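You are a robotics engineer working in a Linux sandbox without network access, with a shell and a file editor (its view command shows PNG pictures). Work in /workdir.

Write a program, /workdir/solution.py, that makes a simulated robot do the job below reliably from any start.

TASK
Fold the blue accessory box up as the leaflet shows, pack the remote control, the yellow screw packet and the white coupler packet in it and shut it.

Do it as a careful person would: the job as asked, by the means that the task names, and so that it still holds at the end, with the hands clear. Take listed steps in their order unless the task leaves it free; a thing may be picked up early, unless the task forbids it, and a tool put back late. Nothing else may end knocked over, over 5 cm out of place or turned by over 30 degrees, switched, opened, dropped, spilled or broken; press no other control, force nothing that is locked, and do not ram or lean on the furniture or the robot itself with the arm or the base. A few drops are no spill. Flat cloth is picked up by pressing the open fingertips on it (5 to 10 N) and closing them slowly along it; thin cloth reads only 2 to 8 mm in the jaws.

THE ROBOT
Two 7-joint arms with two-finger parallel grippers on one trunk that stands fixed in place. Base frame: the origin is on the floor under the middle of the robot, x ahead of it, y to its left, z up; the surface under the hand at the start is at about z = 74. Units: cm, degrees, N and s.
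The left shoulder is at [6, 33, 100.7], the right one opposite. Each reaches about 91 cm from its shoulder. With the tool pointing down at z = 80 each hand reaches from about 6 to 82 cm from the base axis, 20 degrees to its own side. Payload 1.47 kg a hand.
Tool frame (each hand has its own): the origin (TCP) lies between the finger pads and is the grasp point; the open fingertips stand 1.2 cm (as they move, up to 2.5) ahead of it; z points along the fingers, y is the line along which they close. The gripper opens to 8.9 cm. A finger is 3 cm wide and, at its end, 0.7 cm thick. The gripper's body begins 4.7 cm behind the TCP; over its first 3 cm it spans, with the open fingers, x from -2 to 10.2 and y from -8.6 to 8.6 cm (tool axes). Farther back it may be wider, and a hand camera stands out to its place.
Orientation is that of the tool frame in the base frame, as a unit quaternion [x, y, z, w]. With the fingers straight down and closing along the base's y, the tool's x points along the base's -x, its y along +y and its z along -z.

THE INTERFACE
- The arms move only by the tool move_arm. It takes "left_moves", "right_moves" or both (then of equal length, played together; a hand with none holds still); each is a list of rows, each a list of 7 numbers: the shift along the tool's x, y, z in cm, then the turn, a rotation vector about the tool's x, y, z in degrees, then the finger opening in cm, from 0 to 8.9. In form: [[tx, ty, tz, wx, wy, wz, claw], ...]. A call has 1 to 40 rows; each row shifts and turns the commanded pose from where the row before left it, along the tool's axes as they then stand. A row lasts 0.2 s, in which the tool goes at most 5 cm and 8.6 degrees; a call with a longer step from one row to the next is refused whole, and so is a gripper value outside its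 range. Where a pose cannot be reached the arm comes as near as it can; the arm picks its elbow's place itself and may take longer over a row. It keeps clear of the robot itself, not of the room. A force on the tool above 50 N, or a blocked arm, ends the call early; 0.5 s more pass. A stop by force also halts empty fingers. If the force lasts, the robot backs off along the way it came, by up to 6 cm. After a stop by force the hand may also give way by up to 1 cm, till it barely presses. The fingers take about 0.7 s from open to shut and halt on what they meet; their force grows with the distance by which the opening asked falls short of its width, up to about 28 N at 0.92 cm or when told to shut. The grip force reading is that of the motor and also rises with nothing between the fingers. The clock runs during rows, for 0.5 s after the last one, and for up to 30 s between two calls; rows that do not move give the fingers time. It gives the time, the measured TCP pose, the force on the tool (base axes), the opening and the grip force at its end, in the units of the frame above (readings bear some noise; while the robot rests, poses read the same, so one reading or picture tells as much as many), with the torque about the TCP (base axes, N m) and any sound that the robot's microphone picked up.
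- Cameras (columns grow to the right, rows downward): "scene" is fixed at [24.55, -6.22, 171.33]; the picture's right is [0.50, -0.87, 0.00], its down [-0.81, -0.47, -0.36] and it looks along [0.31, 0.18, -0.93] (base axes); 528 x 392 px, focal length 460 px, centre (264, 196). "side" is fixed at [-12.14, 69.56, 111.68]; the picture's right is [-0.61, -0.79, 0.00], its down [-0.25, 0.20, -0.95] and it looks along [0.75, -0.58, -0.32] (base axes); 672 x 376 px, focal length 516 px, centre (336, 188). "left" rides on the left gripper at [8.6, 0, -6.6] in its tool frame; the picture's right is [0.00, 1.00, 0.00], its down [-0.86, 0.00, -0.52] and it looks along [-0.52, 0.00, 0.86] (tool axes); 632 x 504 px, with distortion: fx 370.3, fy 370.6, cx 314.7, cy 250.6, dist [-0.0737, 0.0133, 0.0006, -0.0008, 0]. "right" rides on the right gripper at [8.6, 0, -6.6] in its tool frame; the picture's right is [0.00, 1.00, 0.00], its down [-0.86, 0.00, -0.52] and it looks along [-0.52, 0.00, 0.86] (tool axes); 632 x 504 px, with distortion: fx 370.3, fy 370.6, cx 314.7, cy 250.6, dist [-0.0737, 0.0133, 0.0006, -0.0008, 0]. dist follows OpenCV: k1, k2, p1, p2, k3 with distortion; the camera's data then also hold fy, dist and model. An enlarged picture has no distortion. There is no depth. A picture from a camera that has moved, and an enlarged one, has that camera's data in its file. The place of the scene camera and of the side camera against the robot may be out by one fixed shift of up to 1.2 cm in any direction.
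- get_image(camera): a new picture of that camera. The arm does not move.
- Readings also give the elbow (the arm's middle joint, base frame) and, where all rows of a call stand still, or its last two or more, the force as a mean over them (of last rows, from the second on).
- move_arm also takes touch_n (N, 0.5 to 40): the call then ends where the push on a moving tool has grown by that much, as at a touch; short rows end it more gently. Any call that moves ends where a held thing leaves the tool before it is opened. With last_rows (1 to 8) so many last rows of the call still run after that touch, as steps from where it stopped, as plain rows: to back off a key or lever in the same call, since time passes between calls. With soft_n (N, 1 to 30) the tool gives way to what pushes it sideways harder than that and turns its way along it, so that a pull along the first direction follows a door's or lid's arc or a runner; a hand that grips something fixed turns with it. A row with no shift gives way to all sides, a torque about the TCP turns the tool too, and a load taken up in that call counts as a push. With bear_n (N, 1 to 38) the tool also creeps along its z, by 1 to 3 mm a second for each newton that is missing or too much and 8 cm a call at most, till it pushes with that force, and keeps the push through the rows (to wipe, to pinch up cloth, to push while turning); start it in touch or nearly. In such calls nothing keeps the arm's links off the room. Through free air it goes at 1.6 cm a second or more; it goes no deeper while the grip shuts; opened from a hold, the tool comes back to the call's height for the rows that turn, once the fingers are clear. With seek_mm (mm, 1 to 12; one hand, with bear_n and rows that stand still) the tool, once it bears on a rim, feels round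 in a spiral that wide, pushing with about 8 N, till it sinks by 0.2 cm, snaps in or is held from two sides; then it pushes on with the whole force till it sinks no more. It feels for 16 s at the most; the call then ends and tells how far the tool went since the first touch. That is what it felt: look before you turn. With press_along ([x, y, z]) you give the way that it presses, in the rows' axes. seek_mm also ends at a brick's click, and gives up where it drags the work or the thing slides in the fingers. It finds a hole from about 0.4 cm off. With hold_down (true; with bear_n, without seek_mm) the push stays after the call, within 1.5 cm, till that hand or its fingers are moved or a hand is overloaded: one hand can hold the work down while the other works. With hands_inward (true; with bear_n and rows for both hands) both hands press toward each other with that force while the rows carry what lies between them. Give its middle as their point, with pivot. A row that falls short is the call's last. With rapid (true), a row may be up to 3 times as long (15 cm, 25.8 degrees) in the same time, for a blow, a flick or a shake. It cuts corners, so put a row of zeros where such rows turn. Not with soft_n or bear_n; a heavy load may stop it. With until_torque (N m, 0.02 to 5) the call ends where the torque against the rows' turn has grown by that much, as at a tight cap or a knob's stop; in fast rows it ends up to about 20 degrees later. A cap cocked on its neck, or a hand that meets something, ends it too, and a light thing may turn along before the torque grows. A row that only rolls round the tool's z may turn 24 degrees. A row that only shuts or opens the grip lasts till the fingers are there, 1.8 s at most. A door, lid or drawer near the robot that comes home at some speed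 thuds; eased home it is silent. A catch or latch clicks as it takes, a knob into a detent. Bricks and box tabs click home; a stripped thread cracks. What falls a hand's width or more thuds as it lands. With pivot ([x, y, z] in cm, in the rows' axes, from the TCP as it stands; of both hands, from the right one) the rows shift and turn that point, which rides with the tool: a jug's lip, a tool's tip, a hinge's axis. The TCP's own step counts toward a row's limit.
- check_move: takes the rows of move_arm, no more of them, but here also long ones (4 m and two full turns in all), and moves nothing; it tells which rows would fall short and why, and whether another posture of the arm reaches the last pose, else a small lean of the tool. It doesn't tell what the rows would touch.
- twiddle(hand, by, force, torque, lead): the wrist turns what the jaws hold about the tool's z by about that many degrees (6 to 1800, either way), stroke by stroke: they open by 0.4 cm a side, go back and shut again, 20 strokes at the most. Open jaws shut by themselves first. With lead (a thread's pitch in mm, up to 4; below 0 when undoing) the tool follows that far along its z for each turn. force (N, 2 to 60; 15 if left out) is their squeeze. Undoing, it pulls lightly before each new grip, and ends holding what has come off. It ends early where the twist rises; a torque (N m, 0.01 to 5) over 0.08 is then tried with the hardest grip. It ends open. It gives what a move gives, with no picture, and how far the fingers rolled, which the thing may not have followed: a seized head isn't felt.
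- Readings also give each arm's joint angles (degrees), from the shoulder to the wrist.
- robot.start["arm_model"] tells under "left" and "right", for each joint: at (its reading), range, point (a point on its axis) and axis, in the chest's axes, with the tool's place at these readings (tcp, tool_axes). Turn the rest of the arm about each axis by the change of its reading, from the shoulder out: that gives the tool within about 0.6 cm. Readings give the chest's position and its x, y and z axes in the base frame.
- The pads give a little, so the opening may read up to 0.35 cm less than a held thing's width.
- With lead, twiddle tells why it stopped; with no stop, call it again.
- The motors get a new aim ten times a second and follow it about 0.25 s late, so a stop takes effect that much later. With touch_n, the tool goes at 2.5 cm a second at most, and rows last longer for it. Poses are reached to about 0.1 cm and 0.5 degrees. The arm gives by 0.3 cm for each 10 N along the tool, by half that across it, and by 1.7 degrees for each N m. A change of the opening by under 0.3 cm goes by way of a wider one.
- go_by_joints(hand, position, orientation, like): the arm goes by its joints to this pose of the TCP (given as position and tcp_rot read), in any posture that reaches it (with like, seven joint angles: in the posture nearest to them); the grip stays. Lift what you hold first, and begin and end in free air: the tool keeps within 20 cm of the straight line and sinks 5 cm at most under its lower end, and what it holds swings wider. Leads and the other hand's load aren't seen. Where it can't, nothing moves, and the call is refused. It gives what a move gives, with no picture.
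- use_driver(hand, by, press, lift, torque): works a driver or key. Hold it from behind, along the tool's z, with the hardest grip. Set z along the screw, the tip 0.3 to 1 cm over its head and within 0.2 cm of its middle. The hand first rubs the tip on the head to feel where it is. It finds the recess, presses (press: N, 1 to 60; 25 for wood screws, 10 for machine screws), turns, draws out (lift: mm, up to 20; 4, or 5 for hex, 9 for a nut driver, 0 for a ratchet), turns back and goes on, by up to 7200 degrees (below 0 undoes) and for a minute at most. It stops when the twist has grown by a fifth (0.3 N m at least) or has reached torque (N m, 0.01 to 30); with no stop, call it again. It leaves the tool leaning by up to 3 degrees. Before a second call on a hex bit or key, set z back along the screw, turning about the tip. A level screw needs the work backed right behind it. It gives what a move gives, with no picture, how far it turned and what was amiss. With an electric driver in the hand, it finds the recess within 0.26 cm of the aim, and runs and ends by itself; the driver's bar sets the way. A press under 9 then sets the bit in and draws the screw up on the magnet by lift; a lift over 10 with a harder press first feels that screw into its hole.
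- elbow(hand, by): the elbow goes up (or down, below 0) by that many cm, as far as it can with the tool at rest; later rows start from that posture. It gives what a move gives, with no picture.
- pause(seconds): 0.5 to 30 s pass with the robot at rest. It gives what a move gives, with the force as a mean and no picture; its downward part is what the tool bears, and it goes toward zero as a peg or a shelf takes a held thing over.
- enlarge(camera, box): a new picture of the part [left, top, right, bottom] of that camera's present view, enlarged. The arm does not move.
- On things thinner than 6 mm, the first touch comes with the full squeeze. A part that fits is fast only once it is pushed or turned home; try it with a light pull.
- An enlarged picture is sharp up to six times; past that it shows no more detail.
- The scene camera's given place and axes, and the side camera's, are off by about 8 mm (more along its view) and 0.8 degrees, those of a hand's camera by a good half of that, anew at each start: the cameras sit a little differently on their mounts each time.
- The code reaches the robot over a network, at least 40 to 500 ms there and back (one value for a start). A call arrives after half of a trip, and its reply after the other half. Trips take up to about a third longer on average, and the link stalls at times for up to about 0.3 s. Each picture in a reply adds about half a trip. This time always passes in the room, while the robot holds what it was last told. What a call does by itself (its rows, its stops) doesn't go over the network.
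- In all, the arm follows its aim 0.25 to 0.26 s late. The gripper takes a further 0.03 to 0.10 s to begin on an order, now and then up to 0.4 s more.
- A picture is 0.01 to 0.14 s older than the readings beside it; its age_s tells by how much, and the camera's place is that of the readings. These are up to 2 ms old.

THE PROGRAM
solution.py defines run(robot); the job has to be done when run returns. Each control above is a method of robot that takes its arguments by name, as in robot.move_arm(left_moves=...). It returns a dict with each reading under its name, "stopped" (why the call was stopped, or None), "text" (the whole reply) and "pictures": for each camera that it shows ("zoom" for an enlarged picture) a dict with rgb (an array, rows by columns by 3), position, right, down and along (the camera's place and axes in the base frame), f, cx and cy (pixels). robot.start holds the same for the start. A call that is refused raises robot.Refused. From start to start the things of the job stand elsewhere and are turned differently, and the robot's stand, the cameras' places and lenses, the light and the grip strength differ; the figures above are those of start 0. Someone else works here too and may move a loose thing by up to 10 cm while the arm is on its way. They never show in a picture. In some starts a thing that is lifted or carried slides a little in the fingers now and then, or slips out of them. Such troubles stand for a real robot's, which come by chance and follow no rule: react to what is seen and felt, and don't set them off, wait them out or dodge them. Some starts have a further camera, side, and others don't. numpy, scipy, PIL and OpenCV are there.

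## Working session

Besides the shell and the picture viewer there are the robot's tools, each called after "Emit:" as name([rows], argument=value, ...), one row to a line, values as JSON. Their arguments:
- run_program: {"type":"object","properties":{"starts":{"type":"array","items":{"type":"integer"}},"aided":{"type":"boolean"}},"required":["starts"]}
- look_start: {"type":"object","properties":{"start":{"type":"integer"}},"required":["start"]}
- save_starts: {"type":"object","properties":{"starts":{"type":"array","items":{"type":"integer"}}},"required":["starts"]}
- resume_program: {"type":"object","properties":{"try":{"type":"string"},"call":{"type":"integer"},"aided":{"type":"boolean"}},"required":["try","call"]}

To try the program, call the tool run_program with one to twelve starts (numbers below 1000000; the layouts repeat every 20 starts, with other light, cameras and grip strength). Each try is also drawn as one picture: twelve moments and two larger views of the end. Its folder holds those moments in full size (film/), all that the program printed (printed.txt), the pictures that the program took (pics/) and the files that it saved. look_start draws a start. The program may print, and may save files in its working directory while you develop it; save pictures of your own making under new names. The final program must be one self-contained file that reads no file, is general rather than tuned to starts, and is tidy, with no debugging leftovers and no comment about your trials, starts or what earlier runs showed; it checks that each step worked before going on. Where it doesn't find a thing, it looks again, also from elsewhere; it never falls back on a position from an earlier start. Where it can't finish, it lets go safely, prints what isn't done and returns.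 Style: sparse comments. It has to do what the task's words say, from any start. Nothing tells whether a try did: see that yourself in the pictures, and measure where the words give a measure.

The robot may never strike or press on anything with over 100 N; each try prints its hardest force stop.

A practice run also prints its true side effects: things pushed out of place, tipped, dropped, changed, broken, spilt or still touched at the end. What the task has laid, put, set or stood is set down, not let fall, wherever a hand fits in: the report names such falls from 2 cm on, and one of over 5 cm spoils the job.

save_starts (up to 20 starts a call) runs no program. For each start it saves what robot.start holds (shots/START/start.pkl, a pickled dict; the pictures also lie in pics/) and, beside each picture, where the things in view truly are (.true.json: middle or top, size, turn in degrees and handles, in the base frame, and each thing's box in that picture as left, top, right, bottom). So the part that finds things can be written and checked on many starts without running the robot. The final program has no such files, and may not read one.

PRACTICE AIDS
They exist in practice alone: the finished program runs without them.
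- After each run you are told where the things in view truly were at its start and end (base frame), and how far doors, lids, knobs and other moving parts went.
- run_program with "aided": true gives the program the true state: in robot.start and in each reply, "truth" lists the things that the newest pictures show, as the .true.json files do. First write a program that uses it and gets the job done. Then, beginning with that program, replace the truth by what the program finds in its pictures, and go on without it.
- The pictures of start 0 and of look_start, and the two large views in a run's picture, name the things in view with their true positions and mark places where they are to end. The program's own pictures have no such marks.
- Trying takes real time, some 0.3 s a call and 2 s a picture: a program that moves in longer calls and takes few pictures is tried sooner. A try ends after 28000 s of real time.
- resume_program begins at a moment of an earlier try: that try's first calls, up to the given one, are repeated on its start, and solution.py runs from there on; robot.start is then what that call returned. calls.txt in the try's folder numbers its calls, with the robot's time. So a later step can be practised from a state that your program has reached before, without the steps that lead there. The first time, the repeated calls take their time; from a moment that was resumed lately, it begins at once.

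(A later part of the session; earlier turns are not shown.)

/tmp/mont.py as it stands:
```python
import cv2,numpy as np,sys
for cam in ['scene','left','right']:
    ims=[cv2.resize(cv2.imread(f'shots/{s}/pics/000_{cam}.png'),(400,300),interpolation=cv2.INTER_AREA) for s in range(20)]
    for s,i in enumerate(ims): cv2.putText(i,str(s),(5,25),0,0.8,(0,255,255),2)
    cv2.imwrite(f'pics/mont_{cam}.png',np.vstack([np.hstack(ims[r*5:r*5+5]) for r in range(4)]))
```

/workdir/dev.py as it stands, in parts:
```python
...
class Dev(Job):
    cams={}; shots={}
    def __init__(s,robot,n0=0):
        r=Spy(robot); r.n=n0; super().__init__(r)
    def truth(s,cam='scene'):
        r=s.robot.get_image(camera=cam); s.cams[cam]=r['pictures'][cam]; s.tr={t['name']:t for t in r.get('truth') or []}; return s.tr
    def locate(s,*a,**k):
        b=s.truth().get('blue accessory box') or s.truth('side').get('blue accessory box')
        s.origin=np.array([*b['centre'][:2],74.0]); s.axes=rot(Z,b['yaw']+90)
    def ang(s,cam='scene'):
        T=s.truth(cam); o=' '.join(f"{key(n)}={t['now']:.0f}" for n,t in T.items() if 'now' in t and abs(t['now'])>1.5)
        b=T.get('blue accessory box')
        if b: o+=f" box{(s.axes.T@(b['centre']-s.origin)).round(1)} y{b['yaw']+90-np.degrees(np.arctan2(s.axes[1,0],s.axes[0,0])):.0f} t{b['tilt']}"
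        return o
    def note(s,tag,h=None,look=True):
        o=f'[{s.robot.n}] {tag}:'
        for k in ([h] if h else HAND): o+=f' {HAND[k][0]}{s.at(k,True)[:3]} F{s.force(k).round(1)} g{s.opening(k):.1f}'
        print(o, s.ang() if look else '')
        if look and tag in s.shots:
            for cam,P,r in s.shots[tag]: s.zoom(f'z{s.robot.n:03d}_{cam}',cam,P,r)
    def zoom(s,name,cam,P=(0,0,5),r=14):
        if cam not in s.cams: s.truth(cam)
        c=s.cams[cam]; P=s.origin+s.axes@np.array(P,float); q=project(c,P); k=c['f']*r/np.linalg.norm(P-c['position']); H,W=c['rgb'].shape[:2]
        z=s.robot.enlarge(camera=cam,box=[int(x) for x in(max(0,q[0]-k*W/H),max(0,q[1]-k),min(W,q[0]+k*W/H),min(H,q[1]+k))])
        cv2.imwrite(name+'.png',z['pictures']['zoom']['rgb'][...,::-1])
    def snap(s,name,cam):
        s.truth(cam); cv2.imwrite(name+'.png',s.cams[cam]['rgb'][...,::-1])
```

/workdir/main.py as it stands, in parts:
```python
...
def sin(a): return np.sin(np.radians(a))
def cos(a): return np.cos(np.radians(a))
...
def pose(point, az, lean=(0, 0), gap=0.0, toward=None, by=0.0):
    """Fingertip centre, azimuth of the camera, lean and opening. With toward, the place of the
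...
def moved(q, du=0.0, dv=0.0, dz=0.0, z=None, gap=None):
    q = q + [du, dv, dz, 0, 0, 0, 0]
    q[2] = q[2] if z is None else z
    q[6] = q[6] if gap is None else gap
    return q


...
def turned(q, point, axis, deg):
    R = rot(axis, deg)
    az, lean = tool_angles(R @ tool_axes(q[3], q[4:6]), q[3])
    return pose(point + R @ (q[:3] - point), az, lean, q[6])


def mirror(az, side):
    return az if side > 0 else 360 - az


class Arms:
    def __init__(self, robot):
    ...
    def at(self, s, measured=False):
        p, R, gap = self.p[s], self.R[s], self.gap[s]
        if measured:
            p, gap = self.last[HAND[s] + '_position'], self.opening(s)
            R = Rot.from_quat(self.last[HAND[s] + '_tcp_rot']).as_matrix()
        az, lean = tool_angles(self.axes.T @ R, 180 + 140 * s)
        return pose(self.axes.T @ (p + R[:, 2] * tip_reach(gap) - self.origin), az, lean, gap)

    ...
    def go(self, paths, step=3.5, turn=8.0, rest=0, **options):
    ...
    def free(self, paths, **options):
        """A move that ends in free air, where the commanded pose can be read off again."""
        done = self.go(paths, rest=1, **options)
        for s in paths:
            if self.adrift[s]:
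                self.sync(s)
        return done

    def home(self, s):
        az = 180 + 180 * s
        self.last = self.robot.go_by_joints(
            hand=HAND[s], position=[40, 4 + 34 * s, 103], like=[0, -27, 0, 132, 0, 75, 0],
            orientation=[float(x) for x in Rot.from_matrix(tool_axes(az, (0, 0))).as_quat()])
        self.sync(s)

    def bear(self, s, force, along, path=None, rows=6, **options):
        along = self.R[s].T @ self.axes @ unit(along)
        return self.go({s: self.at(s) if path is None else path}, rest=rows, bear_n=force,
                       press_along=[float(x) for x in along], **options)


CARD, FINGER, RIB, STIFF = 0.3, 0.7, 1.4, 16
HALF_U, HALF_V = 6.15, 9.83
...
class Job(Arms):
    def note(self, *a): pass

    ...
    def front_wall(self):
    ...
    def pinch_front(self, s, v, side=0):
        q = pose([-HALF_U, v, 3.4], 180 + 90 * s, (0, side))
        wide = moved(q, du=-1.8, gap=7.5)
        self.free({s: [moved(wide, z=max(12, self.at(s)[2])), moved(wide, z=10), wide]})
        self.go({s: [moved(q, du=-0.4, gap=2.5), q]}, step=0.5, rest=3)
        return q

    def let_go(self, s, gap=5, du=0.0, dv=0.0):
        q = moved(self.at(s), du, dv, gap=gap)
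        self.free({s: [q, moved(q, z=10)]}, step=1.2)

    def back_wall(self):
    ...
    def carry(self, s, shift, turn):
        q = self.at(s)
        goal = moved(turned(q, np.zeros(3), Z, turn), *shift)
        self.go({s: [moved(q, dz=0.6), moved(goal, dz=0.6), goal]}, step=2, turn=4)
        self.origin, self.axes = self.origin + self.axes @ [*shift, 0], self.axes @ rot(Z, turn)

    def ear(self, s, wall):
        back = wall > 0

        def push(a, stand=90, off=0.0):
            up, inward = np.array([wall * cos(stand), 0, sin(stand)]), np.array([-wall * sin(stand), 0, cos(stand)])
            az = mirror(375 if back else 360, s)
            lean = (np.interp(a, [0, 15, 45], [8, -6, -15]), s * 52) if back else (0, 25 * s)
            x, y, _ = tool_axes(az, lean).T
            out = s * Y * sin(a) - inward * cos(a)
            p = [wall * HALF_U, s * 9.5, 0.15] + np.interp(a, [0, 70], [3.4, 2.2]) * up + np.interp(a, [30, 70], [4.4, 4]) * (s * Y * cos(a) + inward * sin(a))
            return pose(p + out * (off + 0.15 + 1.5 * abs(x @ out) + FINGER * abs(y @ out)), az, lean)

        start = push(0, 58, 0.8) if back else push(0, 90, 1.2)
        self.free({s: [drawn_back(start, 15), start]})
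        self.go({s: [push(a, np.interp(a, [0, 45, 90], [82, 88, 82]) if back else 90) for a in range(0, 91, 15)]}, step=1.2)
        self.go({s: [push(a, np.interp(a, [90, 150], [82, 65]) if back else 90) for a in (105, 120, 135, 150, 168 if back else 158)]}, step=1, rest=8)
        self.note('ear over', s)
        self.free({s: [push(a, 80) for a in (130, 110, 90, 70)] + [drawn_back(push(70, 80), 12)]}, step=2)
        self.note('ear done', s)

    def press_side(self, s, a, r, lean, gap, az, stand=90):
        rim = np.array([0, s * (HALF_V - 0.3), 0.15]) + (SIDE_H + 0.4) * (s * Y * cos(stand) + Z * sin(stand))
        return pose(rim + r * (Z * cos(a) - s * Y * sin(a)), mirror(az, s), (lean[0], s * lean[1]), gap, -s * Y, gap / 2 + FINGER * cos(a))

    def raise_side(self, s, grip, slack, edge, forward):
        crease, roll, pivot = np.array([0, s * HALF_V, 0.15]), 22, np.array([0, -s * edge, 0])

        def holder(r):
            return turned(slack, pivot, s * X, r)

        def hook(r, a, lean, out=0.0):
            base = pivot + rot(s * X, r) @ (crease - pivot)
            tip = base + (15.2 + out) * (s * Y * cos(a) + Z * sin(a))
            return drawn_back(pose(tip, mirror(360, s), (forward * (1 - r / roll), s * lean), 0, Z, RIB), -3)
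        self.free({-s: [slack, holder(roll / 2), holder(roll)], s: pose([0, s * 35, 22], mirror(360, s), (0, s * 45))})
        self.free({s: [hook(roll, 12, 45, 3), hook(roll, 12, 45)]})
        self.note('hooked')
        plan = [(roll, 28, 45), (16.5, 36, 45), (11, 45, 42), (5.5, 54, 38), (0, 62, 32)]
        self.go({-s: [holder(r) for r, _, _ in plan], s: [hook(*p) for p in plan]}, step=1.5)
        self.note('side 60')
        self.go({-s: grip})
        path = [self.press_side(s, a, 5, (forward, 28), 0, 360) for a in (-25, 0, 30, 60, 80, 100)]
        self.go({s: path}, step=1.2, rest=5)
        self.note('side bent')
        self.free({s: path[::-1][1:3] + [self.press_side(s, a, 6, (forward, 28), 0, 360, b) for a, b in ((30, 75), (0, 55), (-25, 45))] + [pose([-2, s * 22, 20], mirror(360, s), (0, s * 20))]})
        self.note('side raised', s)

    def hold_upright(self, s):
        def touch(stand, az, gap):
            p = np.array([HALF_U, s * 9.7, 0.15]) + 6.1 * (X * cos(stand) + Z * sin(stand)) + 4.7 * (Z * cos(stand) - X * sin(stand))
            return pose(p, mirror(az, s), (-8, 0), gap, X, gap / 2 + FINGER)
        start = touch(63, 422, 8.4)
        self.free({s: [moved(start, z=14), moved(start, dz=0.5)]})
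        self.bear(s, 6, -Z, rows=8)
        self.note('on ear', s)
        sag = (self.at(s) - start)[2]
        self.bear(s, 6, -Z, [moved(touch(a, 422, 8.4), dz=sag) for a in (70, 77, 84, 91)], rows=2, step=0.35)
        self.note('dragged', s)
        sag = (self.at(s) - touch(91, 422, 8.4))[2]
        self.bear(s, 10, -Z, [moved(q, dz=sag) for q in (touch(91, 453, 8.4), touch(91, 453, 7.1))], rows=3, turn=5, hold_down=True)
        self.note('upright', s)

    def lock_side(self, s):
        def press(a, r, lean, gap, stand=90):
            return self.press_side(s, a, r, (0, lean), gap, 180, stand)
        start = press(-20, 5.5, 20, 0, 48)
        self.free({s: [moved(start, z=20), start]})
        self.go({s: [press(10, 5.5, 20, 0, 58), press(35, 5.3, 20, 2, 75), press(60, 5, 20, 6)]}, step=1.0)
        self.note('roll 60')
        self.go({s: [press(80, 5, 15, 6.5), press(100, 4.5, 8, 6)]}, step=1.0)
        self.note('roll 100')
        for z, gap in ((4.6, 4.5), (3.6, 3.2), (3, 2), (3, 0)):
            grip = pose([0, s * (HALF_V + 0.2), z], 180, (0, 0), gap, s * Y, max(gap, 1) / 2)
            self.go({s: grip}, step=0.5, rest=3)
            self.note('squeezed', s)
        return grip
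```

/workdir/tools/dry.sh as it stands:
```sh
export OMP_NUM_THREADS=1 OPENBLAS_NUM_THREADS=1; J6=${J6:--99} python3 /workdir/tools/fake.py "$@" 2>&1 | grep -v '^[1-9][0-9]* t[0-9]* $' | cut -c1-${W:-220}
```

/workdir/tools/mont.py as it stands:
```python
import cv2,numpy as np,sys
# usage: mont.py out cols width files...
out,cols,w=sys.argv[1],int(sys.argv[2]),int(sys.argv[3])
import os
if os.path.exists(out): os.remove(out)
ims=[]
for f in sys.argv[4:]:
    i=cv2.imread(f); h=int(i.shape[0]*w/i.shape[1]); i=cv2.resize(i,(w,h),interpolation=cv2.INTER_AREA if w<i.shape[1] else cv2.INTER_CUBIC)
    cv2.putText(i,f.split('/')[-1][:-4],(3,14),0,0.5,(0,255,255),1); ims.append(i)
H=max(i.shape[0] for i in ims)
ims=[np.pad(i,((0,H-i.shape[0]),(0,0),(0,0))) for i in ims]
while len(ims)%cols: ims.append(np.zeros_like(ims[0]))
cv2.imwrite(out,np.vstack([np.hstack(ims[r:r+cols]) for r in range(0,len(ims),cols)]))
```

View /tmp/m.png

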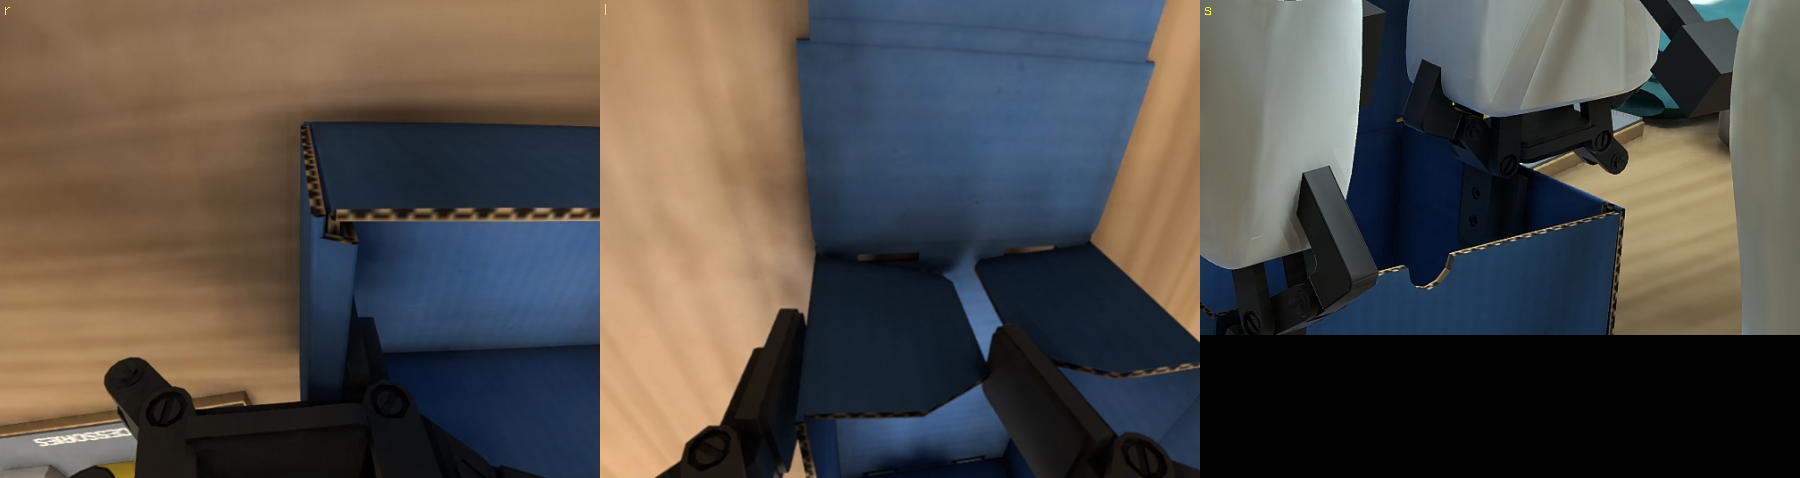

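```bash
cd /workdir
python3 - <<'E'
s=open('main.py').read()
s=s[:s.index("    def hold_upright(self")]
s+='''    def hold_upright(self, s):
        def touch(stand, az, gap, dz=0.0):
            p = np.array([HALF_U, s * 9.7, 0.15 + dz]) + 6.55 * (X * cos(stand) + Z * sin(stand)) + 3.8 * (Z * cos(stand) - X * sin(stand))
            return pose(p, mirror(az, s), (-8, 0), gap, X, gap / 2 + FINGER)
        start = touch(61, 425, 8.9)
        self.free({s: [moved(start, z=14), moved(start, dz=0.5)]})
        self.bear(s, 6, -Z, rows=8)
        sag = (self.at(s) - start)[2]
        self.bear(s, 6, -Z, [touch(a, 425, 8.9, sag) for a in (68, 75, 82, 89)], rows=2, step=0.35)
        self.note('dragged', s)
        sag = (self.at(s) - touch(89, 425, 8.9))[2]
        self.bear(s, 9, -Z, [touch(89, 450, 8.9, sag), touch(89, 455, 8.3, sag)], rows=3, turn=5, hold_down=True)
        self.note('upright', s)

    def lock_side(self, s):
        def inner(w, z, lean, gap):
            return pose([0, s * (HALF_V + w), z], 180, (0, s * lean), gap, -s * Y, gap / 2)
        start = inner(7.5, 11.5, 32, 8.9)
        self.free({s: [moved(start, z=18), start]})
        self.go({s: [inner(2, 11, 32, 8.9), inner(-1.5, 9.3, 28, 8.9), inner(-2.8, 8, 22, 8.9)]}, step=1.0)
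        self.note('roll 90')
        self.go({s: [inner(-3.9, 7.2, 16, 5.6), inner(-4, 5.6, 6, 4.3)]}, step=0.3)
        self.note('roll 120')
        for z, gap in ((4.4, 3.3), (3.6, 2.2), (3.4, 0)):
            grip = inner(0.15 - max(gap, 1), z, 0, max(gap, 1)) * [1, 1, 1, 1, 1, 1, gap > 0]
            self.go({s: grip}, step=0.25, rest=3)
            self.note('squeezed', s)
        return grip
'''
open('main.py','w').write(s)
E
cat > solution.py <<'E'
import sys,os; sys.path.insert(0,'/workdir')
from dev import *
def run(robot):
    j=Dev(robot,92); j.locate()
    j.home(1); j.hold_upright(1); j.snap('l','left'); j.let_go(-1)
    j.lock_side(-1); j.snap('r','right'); j.let_go(-1,4); j.note('side done'); j.snap('r2','right')
E
sed -n 90,94p runs/031_start0/calls.txt
```

```text
90 185.1 s move_arm
91 185.3 s get_image
92 188.4 s move_arm
93 188.5 s get_image
94 190.6 s go_by_joints
```

Emit:
resume_program(try="031_start0", call=92, aided=true)

```text
start 0: the program ran to its end; ended at 226 s after 25 calls; force stops 0; side effects: accessory box front is still touched; accessory box left front ear is still touched; picture: runs/033_start0/film.png
truly, at the start (base frame, cm): blue accessory box middle [38.7, 15.6, 74.1], turned -89.0 degrees; remote control middle [59.8, -2.4, 75.8], turned -82.0 degrees; blue accessory box inside top [39.1, 15.6, 74.3], turned -89.0 degrees; yellow screw packet middle [60.9, -9.7, 75.8], turned -82.0 degrees; white coupler packet middle [62.0, -17.1, 75.8], turned -82.0 degrees; blue accessory box left outer wall middle [38.4, 29.1, 74.1], turned to 0.0 degrees (shut 90.0, open 0.0); blue accessory box back wall middle [48.5, 15.8, 74.1], turned to -0.0 degrees (shut 90.0, open 0.0); blue accessory box left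 back ear middle [48.1, 28.1, 74.1], turned to 0.0 degrees (shut 90.0, open 0.0); blue accessory box left wall top middle [38.3, 33.1, 74.1], turned to 0.0 degrees (shut 90.0, open 0.0); blue accessory box front wall middle [28.9, 15.4, 74.1], turned to 0.0 degrees (shut 90.0, open 0.0); blue accessory box left front ear middle [28.7, 27.7, 74.1], turned to -0.0 degrees (shut 90.0, open 0.0); blue accessory box left inner wall middle [38.2, 37.0, 74.1], turned to 0.0 degrees (shut 90.0, open 0.0); blue accessory box lid middle [58.1, 16.0, 74.1], turned to -0.0 degrees (shut 90.0, open 0.0); blue accessory box right inner wall middle [39.1, -5.8, 74.1], turned to 0.0 degrees (shut 90.0, open 0.0); blue accessory box left lid wing middle [57.9, 27.5, 74.1], turned to 0.0 degrees (shut 90.0, open 0.0); red t-shirt middle [37.0, -37.0, 77.3]
truly, at the end (base frame, cm): blue accessory box middle [43.4, 12.5, 74.2], turned -96.0 degrees; remote control middle [59.9, -2.5, 75.8], turned -82.0 degrees; blue accessory box inside top [43.8, 12.5, 74.3], turned -96.0 degrees; yellow screw packet middle [60.9, -9.8, 75.8], turned -82.0 degrees; white coupler packet middle [62.0, -17.3, 75.8], turned -82.0 degrees; blue accessory box left front ear middle [41.2, 22.6, 77.6], turned to 85.2 degrees (shut 90.0, open 0.0); blue accessory box right wall top middle [42.4, 2.3, 81.8], turned to 35.8 degrees (shut 90.0, open 0.0); blue accessory box right inner wall middle [42.7, 5.7, 80.4], turned to 86.8 degrees (shut 90.0, open 0.0); blue accessory box left back ear middle [48.5, 21.9, 78.1], turned to 83.6 degrees (shut 90.0, open 0.0); blue accessory box left outer wall middle [44.8, 26.0, 74.2], turned to 0.6 degrees (shut 90.0, open 0.0); blue accessory box right outer wall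 middle [42.4, 2.5, 77.9], turned to 85.0 degrees (shut 90.0, open 0.0); blue accessory box right front ear middle [39.2, 3.4, 77.7], turned to 89.4 degrees (shut 90.0, open 0.0); blue accessory box right back ear middle [46.5, 2.6, 78.2], turned to 88.4 degrees (shut 90.0, open 0.0); blue accessory box right lid wing middle [50.8, 0.3, 87.3], turned to -1.3 degrees (shut 90.0, open 0.0); blue accessory box front wall middle [37.4, 13.2, 77.8], turned to 91.4 degrees (shut 90.0, open 0.0); blue accessory box left wall top middle [45.3, 29.9, 74.2], turned to 0.9 degrees (shut 90.0, open 0.0)
truly, parts that move: blue accessory box left outer wall turns from 90 (shut) to 0 (open) degrees: 0 at the start, 0 to 2.1 on the way, 0.6 at the end; blue accessory box back wall turns from 90 (shut) to 0 (open) degrees: -0 at the start, -0 to 92.2 on the way, 84 at the end; blue accessory box left back ear turns from 90 (shut) to 0 (open) degrees: 0 at the start, 0 to 160.4 on the way, 83.6 at the end; blue accessory box left wall top turns from 90 (shut) to 0 (open) degrees: 0 at the start, 0 to 10.3 on the way, 0.9 at the end; blue accessory box front wall turns from 90 (shut) to 0 (open) degrees: 0 at the start, 0 to 92.2 on the way, 91.4 at the end; blue accessory box left front ear turns from 90 (shut) to 0 (open) degrees: -0 at the start, -1.2 to 156.2 on the way, 85.2 at the end; blue accessory box left inner wall turns from 90 (shut) to 0 (open) degrees: 0 at the start, 0 to 9 on the way, 1.1 at the end; blue accessory box lid turns from 90 (shut) to 0 (open) degrees: -0 at the start, -0.3 to 0.5 on the way, -0.1 at the end
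[97] dragged: l[-2.15 11.96  5.54] F[-0.2  0.1  4.1] g9.0 lfe=85 fw=90 rfe=86 lbe=82 row=46 rbe=88 rwt=24 box[0.  0.  0.1] y0 t0
[99] upright: l[-2.46  9.27  4.78] F[-2.1  2.2  5.3] g8.5 lfe=85 fw=90 rfe=86 lbe=85 row=46 rbe=88 rwt=24 riw=35 box[0.  0.  0.1] y0 t0
[104] roll 90: l[-2.35  9.09  3.6 ] F[-3.7 -1.1  8.4] g8.5 r[ -0.01 -11.27   5.69] F[-0.8 -1.9  3.7] g8.8 rwt=48 lfe=86 row=75 riw=65 rfe=89 rbe=89 lbe=85 fw=92 box[0.1 0.  0.1] y0 t0
[106] roll 120: l[-2.29  9.17  3.59] F[-0.6  0.   7.1] g8.5 r[ 0.04 -8.15  5.04] F[ 2.3 -0.9  1.5] g4.3 lfe=86 riw=109 rwt=23 row=86 rfe=89 rbe=89 lbe=85 fw=91 box[0.3 0.1 0.1] y0 t0
[108] squeezed: r[-0.06 -8.48  3.76] F[-1.   1.2  1. ] g3.4 riw=117 lfe=86 rwt=32 row=88 rfe=90 rbe=89 lbe=84 fw=91 box[0.3 0.1 0.1] y1 t0
[110] squeezed: r[-0.15 -8.95  2.88] F[0.5 2.1 0.4] g2.2 riw=127 lfe=86 row=90 rwt=38 rfe=90 rbe=90 lbe=84 fw=91 bw=84 box[0.3 0.1 0.2] y0 t0
[112] squeezed: r[-0.18 -9.46  2.68] F[-0.1  2.7  1.9] g0.9 riw=122 row=90 lfe=86 rwt=57 rfe=90 rbe=90 lbe=84 fw=91 box[0.3 0.  0.1] y0 t0
[115] side done: l[-2.23  9.08  3.63] F[-0.9 -0.9  8. ] g8.6 r[-0.1  -9.54  9.31] F[ 0.7  0.2 -0.5] g4.0 lfe=85 rwt=36 riw=87 lbe=84 row=85 rfe=89 rbe=88 fw=91 box[ 0.2 -0.1  0.2] y0 t0
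```

```bash
cd /workdir && python3 tools/mont.py /tmp/m.png 3 600 runs/033_start0/l.png runs/033_start0/r.png runs/033_start0/r2.png
```

```text
(no output)
```

View /tmp/m.png

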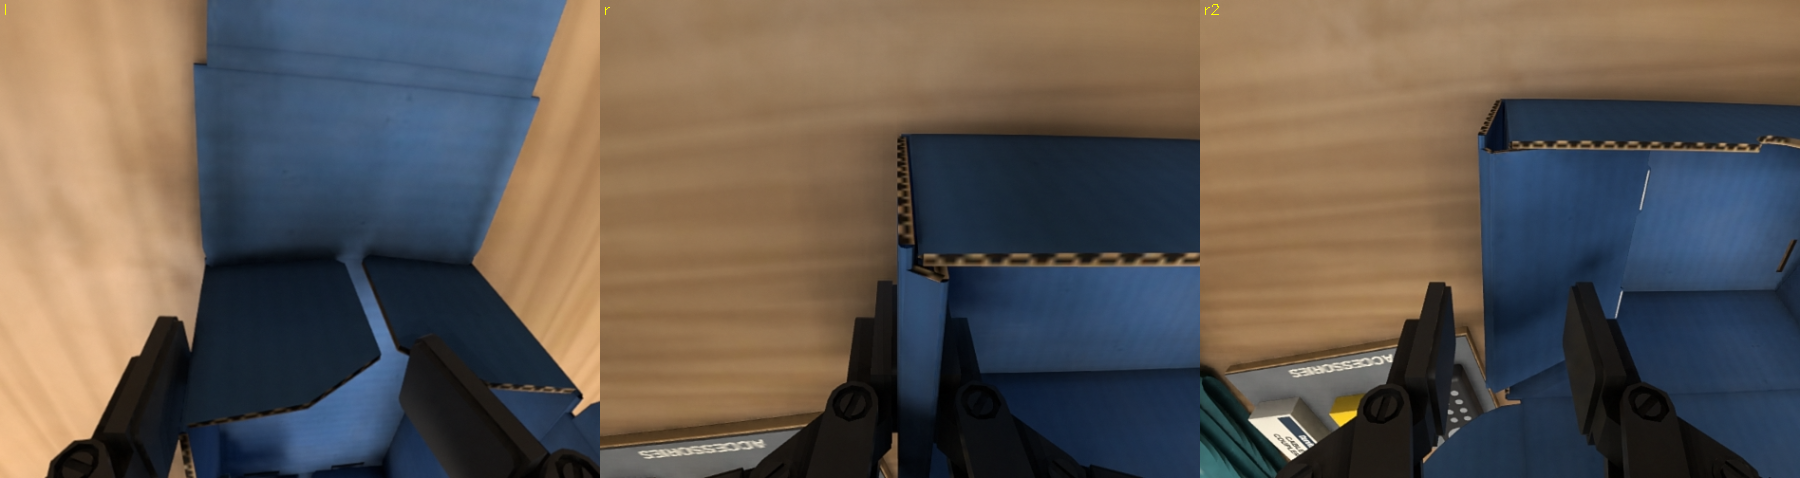

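```bash
cd /workdir
python3 - <<'E'
s=open('main.py').read()
a=s.index("    def hold_upright(self"); b=s.index("    def lock_side(self")
s=s[:a]+'''    def hold_upright(self, s):
        def touch(stand, az, gap, dz=0.0):
            p = np.array([HALF_U, s * 9.7, 0.15 + dz]) + 6.55 * (X * cos(stand) + Z * sin(stand)) + 3.8 * (Z * cos(stand) - X * sin(stand))
            return pose(p, mirror(az, s), (-15, 0), gap, X, gap / 2 + FINGER)
        start = touch(61, 425, 8.9)
        self.free({s: [moved(start, z=14), moved(start, dz=0.5)]})
        self.bear(s, 5, -Z, rows=8)
        sag = (self.at(s) - start)[2]
        self.bear(s, 5, -Z, [touch(a, 425, 8.9, sag) for a in (68, 75, 82, 89, 95)], rows=2, step=0.35)
        self.note('dragged', s)
        sag = (self.at(s) - touch(95, 425, 8.9))[2]
        self.bear(s, 5.5, -Z, [touch(91, 425, 8.9, sag), touch(91, 453, 8.9, sag), touch(91, 453, 8.25, sag)], rows=3, turn=5, hold_down=True)
        self.note('upright', s)

'''+s[b:]
s=s.replace("for a in (-25, 0, 30, 60, 80, 100)]","for a in (-25, 0, 30, 48, 62)]").replace("path[::-1][1:3] + [self.press_side(s, a, 6, (forward, 28), 0, 360, b) for a, b in ((30, 75), (0, 55), (-25, 45))]","[self.press_side(s, a, 5.5, (forward, 28), 0, 360, b) for a, b in ((25, 85), (-10, 65), (-35, 45))]")
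s=s.replace("start = inner(7.5, 11.5, 32, 8.9)","start = inner(8.5, 11, 30, 8.9)").replace("inner(2, 11, 32, 8.9)","inner(2, 11.3, 32, 8.9)")
s=s.replace("        self.note('ear over', s)\n","").replace("        self.note('hooked')\n","")
open('main.py','w').write(s)
s=open('dev.py').read()
s=s.replace("super().__init__(r)","super().__init__(r); s.adrift={1:n0>0,-1:n0>0}")
s=s.replace("T=s.truth(cam); o=","T=dict(s.truth(cam))\n        for c in s.more: T={**s.truth(c),**T}\n        T=dict(sorted(T.items(),key=lambda x:x[0][19:][::-1])); o=").replace("cams={}; shots={}","cams={}; shots={}; more=[]")
s=s.replace("    def zoom(s,name","    def home(s,h):\n        super().home(h)\n    def zoom(s,name") if 0 else s
open('dev.py','w').write(s)
E
cat > solution.py <<'E'
import sys,os; sys.path.insert(0,'/workdir')
from dev import *
def run(robot):
    j=Dev(robot,49)
    if os.environ.get('FAKE'): j.home(1); j.home(-1); j.locate(); j.front_wall(); j.back_wall()
    j.locate(); j.gap[1]=0; j.carry(1,(4,-3),-8); grip=moved(j.at(1),z=3.4); j.home(-1)
    j.ear(-1,-1); j.ear(-1,1); j.home(-1); j.raise_side(-1,grip,turned(grip, np.array([-HALF_U, 0, 0.15]), Y, -14),17.3,0)
    j.let_go(1); j.home(1); j.locate(); grip=j.pinch_front(-1,-4,-15); j.go({-1:turned(grip, np.array([-HALF_U, 0, 0.15]), Y, -2.5)}); j.bear(-1,8,-Z,hold_down=True)
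    j.ear(1,-1); j.ear(1,1); j.home(1); j.more=['side']; j.hold_upright(1); j.snap('l','left'); j.let_go(-1); j.note('free',1)
    j.lock_side(-1); j.let_go(-1,4); j.note('side done')
E
sh tools/dry.sh 0
```

```text
0 t214 let_go:231 1.0 wrist/cam; lock_side:331 rJ7=-175; lock_side:332 rJ7=-175; lock_side:334 rJ7=-174
```

Emit:
resume_program(try="028_start0", call=49, aided=true)

```text
start 0: the program ran to its end; ended at 228 s after 72 calls; force stops 0; side effects: none; picture: runs/034_start0/film.png
truly, at the start (base frame, cm): blue accessory box middle [38.7, 15.6, 74.1], turned -89.0 degrees; remote control middle [59.8, -2.4, 75.8], turned -82.0 degrees; blue accessory box inside top [39.1, 15.6, 74.3], turned -89.0 degrees; yellow screw packet middle [60.9, -9.7, 75.8], turned -82.0 degrees; white coupler packet middle [62.0, -17.1, 75.8], turned -82.0 degrees; blue accessory box left outer wall middle [38.4, 29.1, 74.1], turned to 0.0 degrees (shut 90.0, open 0.0); blue accessory box back wall middle [48.5, 15.8, 74.1], turned to -0.0 degrees (shut 90.0, open 0.0); blue accessory box left back ear middle [48.1, 28.1, 74.1], turned to 0.0 degrees (shut 90.0, open 0.0); blue accessory box left wall top middle [38.3, 33.1, 74.1], turned to 0.0 degrees (shut 90.0, open 0.0); blue accessory box front wall middle [28.9, 15.4, 74.1], turned to 0.0 degrees (shut 90.0, open 0.0); blue accessory box left front ear middle [28.7, 27.7, 74.1], turned to -0.0 degrees (shut 90.0, open 0.0); blue accessory box left inner wall middle [38.2, 37.0, 74.1], turned to 0.0 degrees (shut 90.0, open 0.0); blue accessory box lid middle [58.1, 16.0, 74.1], turned to -0.0 degrees (shut 90.0, open 0.0); blue accessory box right inner wall middle [39.1, -5.8,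 74.1], turned to 0.0 degrees (shut 90.0, open 0.0); blue accessory box left lid wing middle [57.9, 27.5, 74.1], turned to 0.0 degrees (shut 90.0, open 0.0); red t-shirt middle [37.0, -37.0, 77.3]
truly, at the end (base frame, cm): blue accessory box middle [44.2, 21.0, 74.1], turned -97.0 degrees; remote control middle [59.9, -2.5, 75.8], turned -82.0 degrees; blue accessory box inside top [44.6, 21.0, 74.3], turned -97.0 degrees; yellow screw packet middle [60.9, -9.8, 75.8], turned -82.0 degrees; white coupler packet middle [62.0, -17.3, 75.8], turned -82.0 degrees; blue accessory box front wall middle [37.3, 21.8, 77.7], turned to 77.2 degrees (shut 90.0, open 0.0); blue accessory box right inner wall middle [42.1, 3.1, 82.0], turned to 1.3 degrees (shut 90.0, open 0.0); blue accessory box right wall top middle [42.4, 5.1, 78.6], turned to 23.7 degrees (shut 90.0, open 0.0); blue accessory box left front ear middle [41.1, 31.2, 78.2], turned to 84.6 degrees (shut 90.0, open 0.0); blue accessory box right front ear middle [38.9, 11.8, 78.2], turned to 85.0 degrees (shut 90.0, open 0.0); blue accessory box back wall middle [51.6, 20.2, 77.6], turned to 70.1 degrees (shut 90.0, open 0.0); blue accessory box right outer wall middle [42.7, 8.2, 76.2], turned to 34.4 degrees (shut 90.0, open 0.0); blue accessory box left back ear middle [50.0, 30.1, 78.4], turned to 85.9 degrees (shut 90.0, open 0.0); blue accessory box right back ear middle [47.8, 10.9, 78.4], turned to 86.0 degrees (shut 90.0, open 0.0); blue accessory box right lid wing middle [53.5, 8.4, 86.7], turned to 0.3 degrees (shut 90.0, open 0.0); blue accessory box left outer wall middle [45.7, 34.4, 74.1], turned to -0.0 degrees (shut 90.0, open 0.0)
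truly, parts that move: blue accessory box left outer wall turns from 90 (shut) to 0 (open) degrees: 0 at the start, 0 to 2.1 on the way, -0 at the end; blue accessory box back wall turns from 90 (shut) to 0 (open) degrees: -0 at the start, -0 to 92.2 on the way, 70.1 at the end; blue accessory box left back ear turns from 90 (shut) to 0 (open) degrees: 0 at the start, 0 to 158.3 on the way, 85.9 at the end; blue accessory box left wall top turns from 90 (shut) to 0 (open) degrees: 0 at the start, 0 to 9.9 on the way, 0.8 at the end; blue accessory box front wall turns from 90 (shut) to 0 (open) degrees: 0 at the start, 0 to 90.8 on the way, 77.2 at the end; blue accessory box left front ear turns from 90 (shut) to 0 (open) degrees: -0 at the start, -1.2 to 156.2 on the way, 84.6 at the end; blue accessory box left inner wall turns from 90 (shut) to 0 (open) degrees: 0 at the start, 0 to 8.5 on the way, 1.1 at the end; blue accessory box lid turns from 90 (shut) to 0 (open) degrees: -0 at the start, -0.3 to 0.5 on the way, -0.1 at the end
[56] ear done: r[ -3.33 -17.24  13.77] F[-0.4 -0.2 -0.5] g0.0 bw=60 fw=90 rfe=86 box[ 0.  -0.   0.1] y0 t0
[61] ear done: r[  0.73 -21.6    9.8 ] F[-0.8  0.  -0.8] g0.0 bw=58 fw=90 rbe=87 rfe=86 box[ 0.  -0.   0.1] y0 t0
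[66] side 60: l[-6.74  2.92  3.24] F[-0.1  1.2 -0.3] g0.3 r[ -0.03 -16.52  10.14] F[-0.2 -0.5 -0.3] g0.0 bw=58 riw=6 row=57 fw=77 rwt=6 rbe=86 rfe=86 box[ 0.1 -0.   0.2] y1 t1
[69] side bent: l[-6.06  2.93  3.24] F[-0.3  1.7  2.9] g0.3 r[ 0.04 -5.44 10.05] F[ 0.1 -1.2  1.6] g0.0 bw=59 riw=12 row=90 fw=91 rwt=50 rbe=96 rfe=90 box[ 0.1 -0.   0.2] y0 t0
[71] side raised: r[ -2.02 -21.94  19.98] F[-0.2 -0.2 -0.7] g0.0 bw=59 row=46 fw=91 rwt=24 rbe=87 rfe=87 box[ 0.1 -0.   0.2] y0 t0
[83] ear done: l[-3.35 17.31 13.59] F[ 0.1  0.  -0.2] g0.0 bw=61 row=45 fw=88 rwt=24 rbe=86 lfe=85 rfe=86 box[0.2 0.  0.1] y0 t0
[88] ear done: l[ 0.61 21.61  9.97] F[ 0.5 -0.  -0.8] g0.0 bw=59 row=45 fw=88 rwt=24 rbe=86 lfe=85 rfe=86 box[0.1 0.  0.1] y0 t0
[93] dragged: l[-2.74 11.91  5.  ] F[-0.   0.2  3.8] g8.9 row=45 fw=88 rwt=24 lbe=85 rbe=88 lfe=85 rfe=86 box[0.1 0.1 0.1] y0 t0
[96] upright: l[-2.44  9.43  4.72] F[-0.7  0.3  4. ] g8.4 bw=92 row=45 fw=87 rwt=24 lbe=86 rbe=88 lfe=85 rfe=86 box[0.1 0.1 0.1] y0 t0
[100] free: l[-2.49  9.38  4.62] F[-0.5  0.4  4.2] g8.4 bw=92 row=45 fw=86 lbe=86 rbe=88 lfe=85 rfe=86 box[0.1 0.1 0.1] y0 t0
   >> 104 stopped in row 12 (left hand): the held thing left the tool
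[104] roll 90: l[-2.51  9.48  4.13] F[-0.   2.2 -1. ] g8.3 r[  0.02 -12.53   7.45] F[-1.2  1.3  0.2] g8.7 row=35 fw=77 rwt=23 lbe=87 rbe=87 lfe=85 rfe=85 box[0.7 2.7 0.1] y-2 t0
[107] roll 120: l[-2.49  9.23  3.02] F[-0.2 -0.7  0.5] g8.3 r[ 0.19 -8.21  5.45] F[ 0.5 -0.1 -0.5] g4.4 bw=72 riw=2 row=39 fw=77 rwt=26 lbe=86 rbe=86 lfe=85 rfe=85 box[0.8 7.7 0.1] y-2 t0
[110] squeezed: r[ 0.18 -8.47  4.5 ] F[-0.3 -1.1  1.5] g3.3 bw=71 riw=4 row=32 fw=77 rwt=32 lbe=86 rbe=86 lfe=85 rfe=85 box[0.6 8.7 0.1] y-1 t0
[113] squeezed: r[ 0.13 -9.01  3.6 ] F[0.3 0.  0.9] g2.1 bw=71 riw=8 row=24 fw=77 rwt=39 lbe=86 rbe=86 lfe=85 rfe=85 box[0.3 8.7 0.2] y0 t0
[116] squeezed: r[ 0.18 -9.61  3.43] F[ 1.1 -0.1  1.7] g1.1 bw=71 riw=11 row=20 fw=77 rwt=47 lbe=86 rbe=86 lfe=85 rfe=85 box[0.3 7.7 0.2] y0 t0
[119] side done: l[-2.51  9.24  2.97] F[0.  0.5 0.4] g8.2 r[ 0.08 -9.63 10.  ] F[ 0.6 -0.1 -0.4] g4.0 bw=70 row=34 fw=77 rwt=24 lbe=86 rbe=86 lfe=85 rfe=85 box[0.3 8.4 0.1] y-1 t0
```

```bash
cd /workdir && python3 - <<'E'
s=open('main.py').read()
s=s.replace("start = inner(8.5, 11, 30, 8.9)","start = inner(12, 10, 32, 8.9)").replace("[inner(2, 11.3, 32, 8.9), inner(-1.5, 9.3, 28, 8.9), inner(-2.8, 8, 22, 8.9)]}, step=1.0)","[inner(7, 10.2, 32, 8.9), inner(2, 11.3, 30, 8.9), inner(-1, 10.6, 28, 8.9)]}, step=1.0)\n        self.note('roll 50')\n        self.go({s: [inner(-2.4, 9.2, 25, 8.9), inner(-3, 8, 22, 8.9)]}, step=0.7)")
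s=s.replace("self.bear(s, 5.5, -Z, [touch(91","self.bear(s, 9, -Z, [touch(91").replace("touch(91,","touch(90,").replace("453, 8.25","453, 8.15")
open('main.py','w').write(s)
E
cat > solution.py <<'E'
import sys,os; sys.path.insert(0,'/workdir')
from dev import *
def run(robot):
    j=Dev(robot,88); j.locate()
    j.home(1); j.more=['side']; j.hold_upright(1); j.snap('l','left'); j.let_go(-1); j.note('free',1); j.home(-1)
    j.lock_side(-1); j.let_go(-1,4); j.note('side done')
E
```

```text
(no output)
```

Emit:
resume_program(try="034_start0", call=88, aided=true)

```text
start 0: the program ran to its end; ended at 238 s after 37 calls; force stops 0; side effects: accessory box front is still touched; accessory box left front ear is still touched; accessory box left back ear is still touched; picture: runs/035_start0/film.png
truly, at the start (base frame, cm): blue accessory box middle [38.7, 15.6, 74.1], turned -89.0 degrees; remote control middle [59.8, -2.4, 75.8], turned -82.0 degrees; blue accessory box inside top [39.1, 15.6, 74.3], turned -89.0 degrees; yellow screw packet middle [60.9, -9.7, 75.8], turned -82.0 degrees; white coupler packet middle [62.0, -17.1, 75.8], turned -82.0 degrees; blue accessory box left outer wall middle [38.4, 29.1, 74.1], turned to 0.0 degrees (shut 90.0, open 0.0); blue accessory box back wall middle [48.5, 15.8, 74.1], turned to -0.0 degrees (shut 90.0, open 0.0); blue accessory box left back ear middle [48.1, 28.1, 74.1], turned to 0.0 degrees (shut 90.0, open 0.0); blue accessory box left wall top middle [38.3, 33.1, 74.1], turned to 0.0 degrees (shut 90.0, open 0.0); blue accessory box front wall middle [28.9, 15.4, 74.1], turned to 0.0 degrees (shut 90.0, open 0.0); blue accessory box left front ear middle [28.7, 27.7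, 74.1], turned to -0.0 degrees (shut 90.0, open 0.0); blue accessory box left inner wall middle [38.2, 37.0, 74.1], turned to 0.0 degrees (shut 90.0, open 0.0); blue accessory box lid middle [58.1, 16.0, 74.1], turned to -0.0 degrees (shut 90.0, open 0.0); blue accessory box right inner wall middle [39.1, -5.8, 74.1], turned to 0.0 degrees (shut 90.0, open 0.0); blue accessory box left lid wing middle [57.9, 27.5, 74.1], turned to 0.0 degrees (shut 90.0, open 0.0); red t-shirt middle [37.0, -37.0, 77.3]
truly, at the end (base frame, cm): blue accessory box middle [43.7, 12.5, 74.1], turned -96.0 degrees; remote control middle [59.9, -2.5, 75.8], turned -82.0 degrees; blue accessory box inside top [44.1, 12.5, 74.3], turned -96.0 degrees; yellow screw packet middle [60.9, -9.9, 75.8], turned -82.0 degrees; white coupler packet middle [62.0, -17.3, 75.8], turned -82.0 degrees; blue accessory box left front ear middle [40.9, 22.6, 78.0], turned to 85.5 degrees (shut 90.0, open 0.0); blue accessory box right inner wall middle [42.6, 1.2, 82.6], turned to 41.1 degrees (shut 90.0, open 0.0); blue accessory box left back ear middle [47.9, 21.9, 77.6], turned to 85.2 degrees (shut 90.0, open 0.0); blue accessory box left outer wall middle [45.1, 26.0, 74.2], turned to 0.1 degrees (shut 90.0, open 0.0); blue accessory box right lid wing middle [48.4, 0.6, 87.5], turned to -1.4 degrees (shut 90.0, open 0.0); blue accessory box right wall top middle [42.3, -1.8, 80.2], turned to 51.8 degrees (shut 90.0, open 0.0); blue accessory box right front ear middle [38.9, 3.3, 78.0], turned to 86.0 degrees (shut 90.0, open 0.0); blue accessory box left wall top middle [45.5, 29.9, 74.2], turned to 0.9 degrees (shut 90.0, open 0.0); blue accessory box right back ear middle [46.0, 2.7, 77.6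], turned to 88.4 degrees (shut 90.0, open 0.0); blue accessory box right outer wall middle [42.5, 0.4, 77.0], turned to 50.8 degrees (shut 90.0, open 0.0); blue accessory box front wall middle [37.2, 13.2, 77.7], turned to 83.1 degrees (shut 90.0, open 0.0)
truly, parts that move: blue accessory box left outer wall turns from 90 (shut) to 0 (open) degrees: 0 at the start, 0 to 2.1 on the way, 0.1 at the end; blue accessory box back wall turns from 90 (shut) to 0 (open) degrees: -0 at the start, -0 to 92.2 on the way, 92.2 at the end; blue accessory box left back ear turns from 90 (shut) to 0 (open) degrees: 0 at the start, 0 to 158.8 on the way, 85.2 at the end; blue accessory box left wall top turns from 90 (shut) to 0 (open) degrees: 0 at the start, 0 to 9.7 on the way, 0.9 at the end; blue accessory box front wall turns from 90 (shut) to 0 (open) degrees: 0 at the start, 0 to 90.8 on the way, 83.1 at the end; blue accessory box left front ear turns from 90 (shut) to 0 (open) degrees: -0 at the start, -1.2 to 155.3 on the way, 85.5 at the end; blue accessory box left inner wall turns from 90 (shut) to 0 (open) degrees: 0 at the start, 0 to 8.8 on the way, 1 at the end; blue accessory box lid turns from 90 (shut) to 0 (open) degrees: -0 at the start, -1.2 to 0.4 on the way, -1.2 at the end
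[93] dragged: l[-2.89 11.86  4.97] F[0.  0.3 3.5] g8.9 row=45 fw=88 rwt=23 lbe=86 rbe=88 lfe=84 rfe=86 box[0.  0.  0.1] y0 t0
[96] upright: l[-2.41  9.43  4.2 ] F[-4.4  1.3  6.5] g8.4 bw=92 row=45 fw=88 rwt=23 lbe=86 rbe=88 lfe=84 rfe=86 box[ 0.1 -0.1  0.1] y-1 t0
[100] free: l[-2.2   9.33  3.64] F[-2.   1.3  9.7] g8.5 bw=92 row=45 fw=90 lbe=86 lfe=85 rfe=86 box[ 0.2 -0.1  0.1] y-1 t0
[105] roll 50: l[-2.17  9.24  3.36] F[-4.4  2.1 11.9] g8.6 r[ -0.02 -12.94   8.36] F[ 0.2 -0.9  0.3] g8.7 rlw=-5 riw=7 row=83 fw=87 rwt=38 lbe=86 rbe=89 lfe=85 rfe=89 box[ 0.4 -0.2  0.1] y0 t0
[108] roll 90: l[-2.25  9.26  3.4 ] F[-1.4  0.9  5.7] g8.5 r[ -0.03 -11.08   6.39] F[ 0.9 -1.2  3.8] g8.8 rlw=-2 riw=14 row=90 fw=86 rwt=70 lbe=85 rbe=90 lfe=85 rfe=90 box[ 0.4 -0.2  0.1] y0 t0
[111] roll 120: l[-2.18  9.23  3.33] F[-5.3  2.5 15. ] g8.7 r[-0.05 -8.09  5.42] F[-0.1 -0.8  3.6] g4.5 riw=53 row=90 fw=85 rwt=73 lbe=85 rbe=90 lfe=85 rfe=90 box[ 0.4 -0.2  0.1] y0 t0
   >> 114 stopped in row 6 (right hand): the held thing left the tool
[114] squeezed: r[-0.13 -8.54  4.51] F[-0.   0.4  1.2] g3.4 riw=56 row=89 fw=85 rwt=85 lbe=85 rbe=90 lfe=85 rfe=89 box[ 0.4 -0.2  0.1] y0 t0
[117] squeezed: r[ 0.1  -8.84  3.9 ] F[-0.3 -3.4  5.4] g2.3 riw=64 row=90 fw=85 rwt=93 lbe=85 rbe=90 lfe=86 rfe=90 box[ 0.5 -0.   0.1] y0 t0
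[120] squeezed: r[ 0.11 -9.13  3.85] F[-0.7 -0.1  7.8] g1.9 riw=75 row=89 fw=84 rwt=90 lbe=86 rbe=90 lfe=86 rfe=89 box[ 0.5 -0.   0.1] y0 t0
[123] side done: l[-2.2   9.2   3.21] F[-1.3 -0.2  6.6] g8.5 r[ 0.04 -9.49 10.1 ] F[-0.1 -0.2 -1.1] g4.0 riw=41 row=51 fw=83 rwt=52 lbe=85 rbe=88 lfe=86 rfe=86 box[ 0.6 -0.1  0.1] y0 t0
```

```bash
cd /workdir && cat > solution.py <<'E'
import sys,os; sys.path.insert(0,'/workdir')
from dev import *
def run(robot):
    j=Dev(robot,120); j.locate(); j.more=['side']; s=-1; j.gap[s]=0
    def inner(w, z, lean, gap): return pose([0, s * (HALF_V + w), z], 180, (0, s * lean), gap, -s * Y, gap / 2)
    j.note('start',s); print(j.last['right_finger_force']); j.zoom('a','right',(-3.2,-7.6,0.3),2); j.zoom('b','left',(-3.2,-7.6,0.3),3)
    j.go({s:[inner(-2.6,3.8,0,2.9),inner(-3.1,1.2,0,3.4)]},step=0.5); j.note('low',s)
    q=inner(-0.85,1.2,0,1); j.go({s:[q,moved(q,gap=0)]},step=0.2,rest=4); j.note('squeezed',s); print(j.last['right_finger_force'])
    j.zoom('c','right',(-3.2,-8.6,0.3),2)
E
```

```text
(no output)
```

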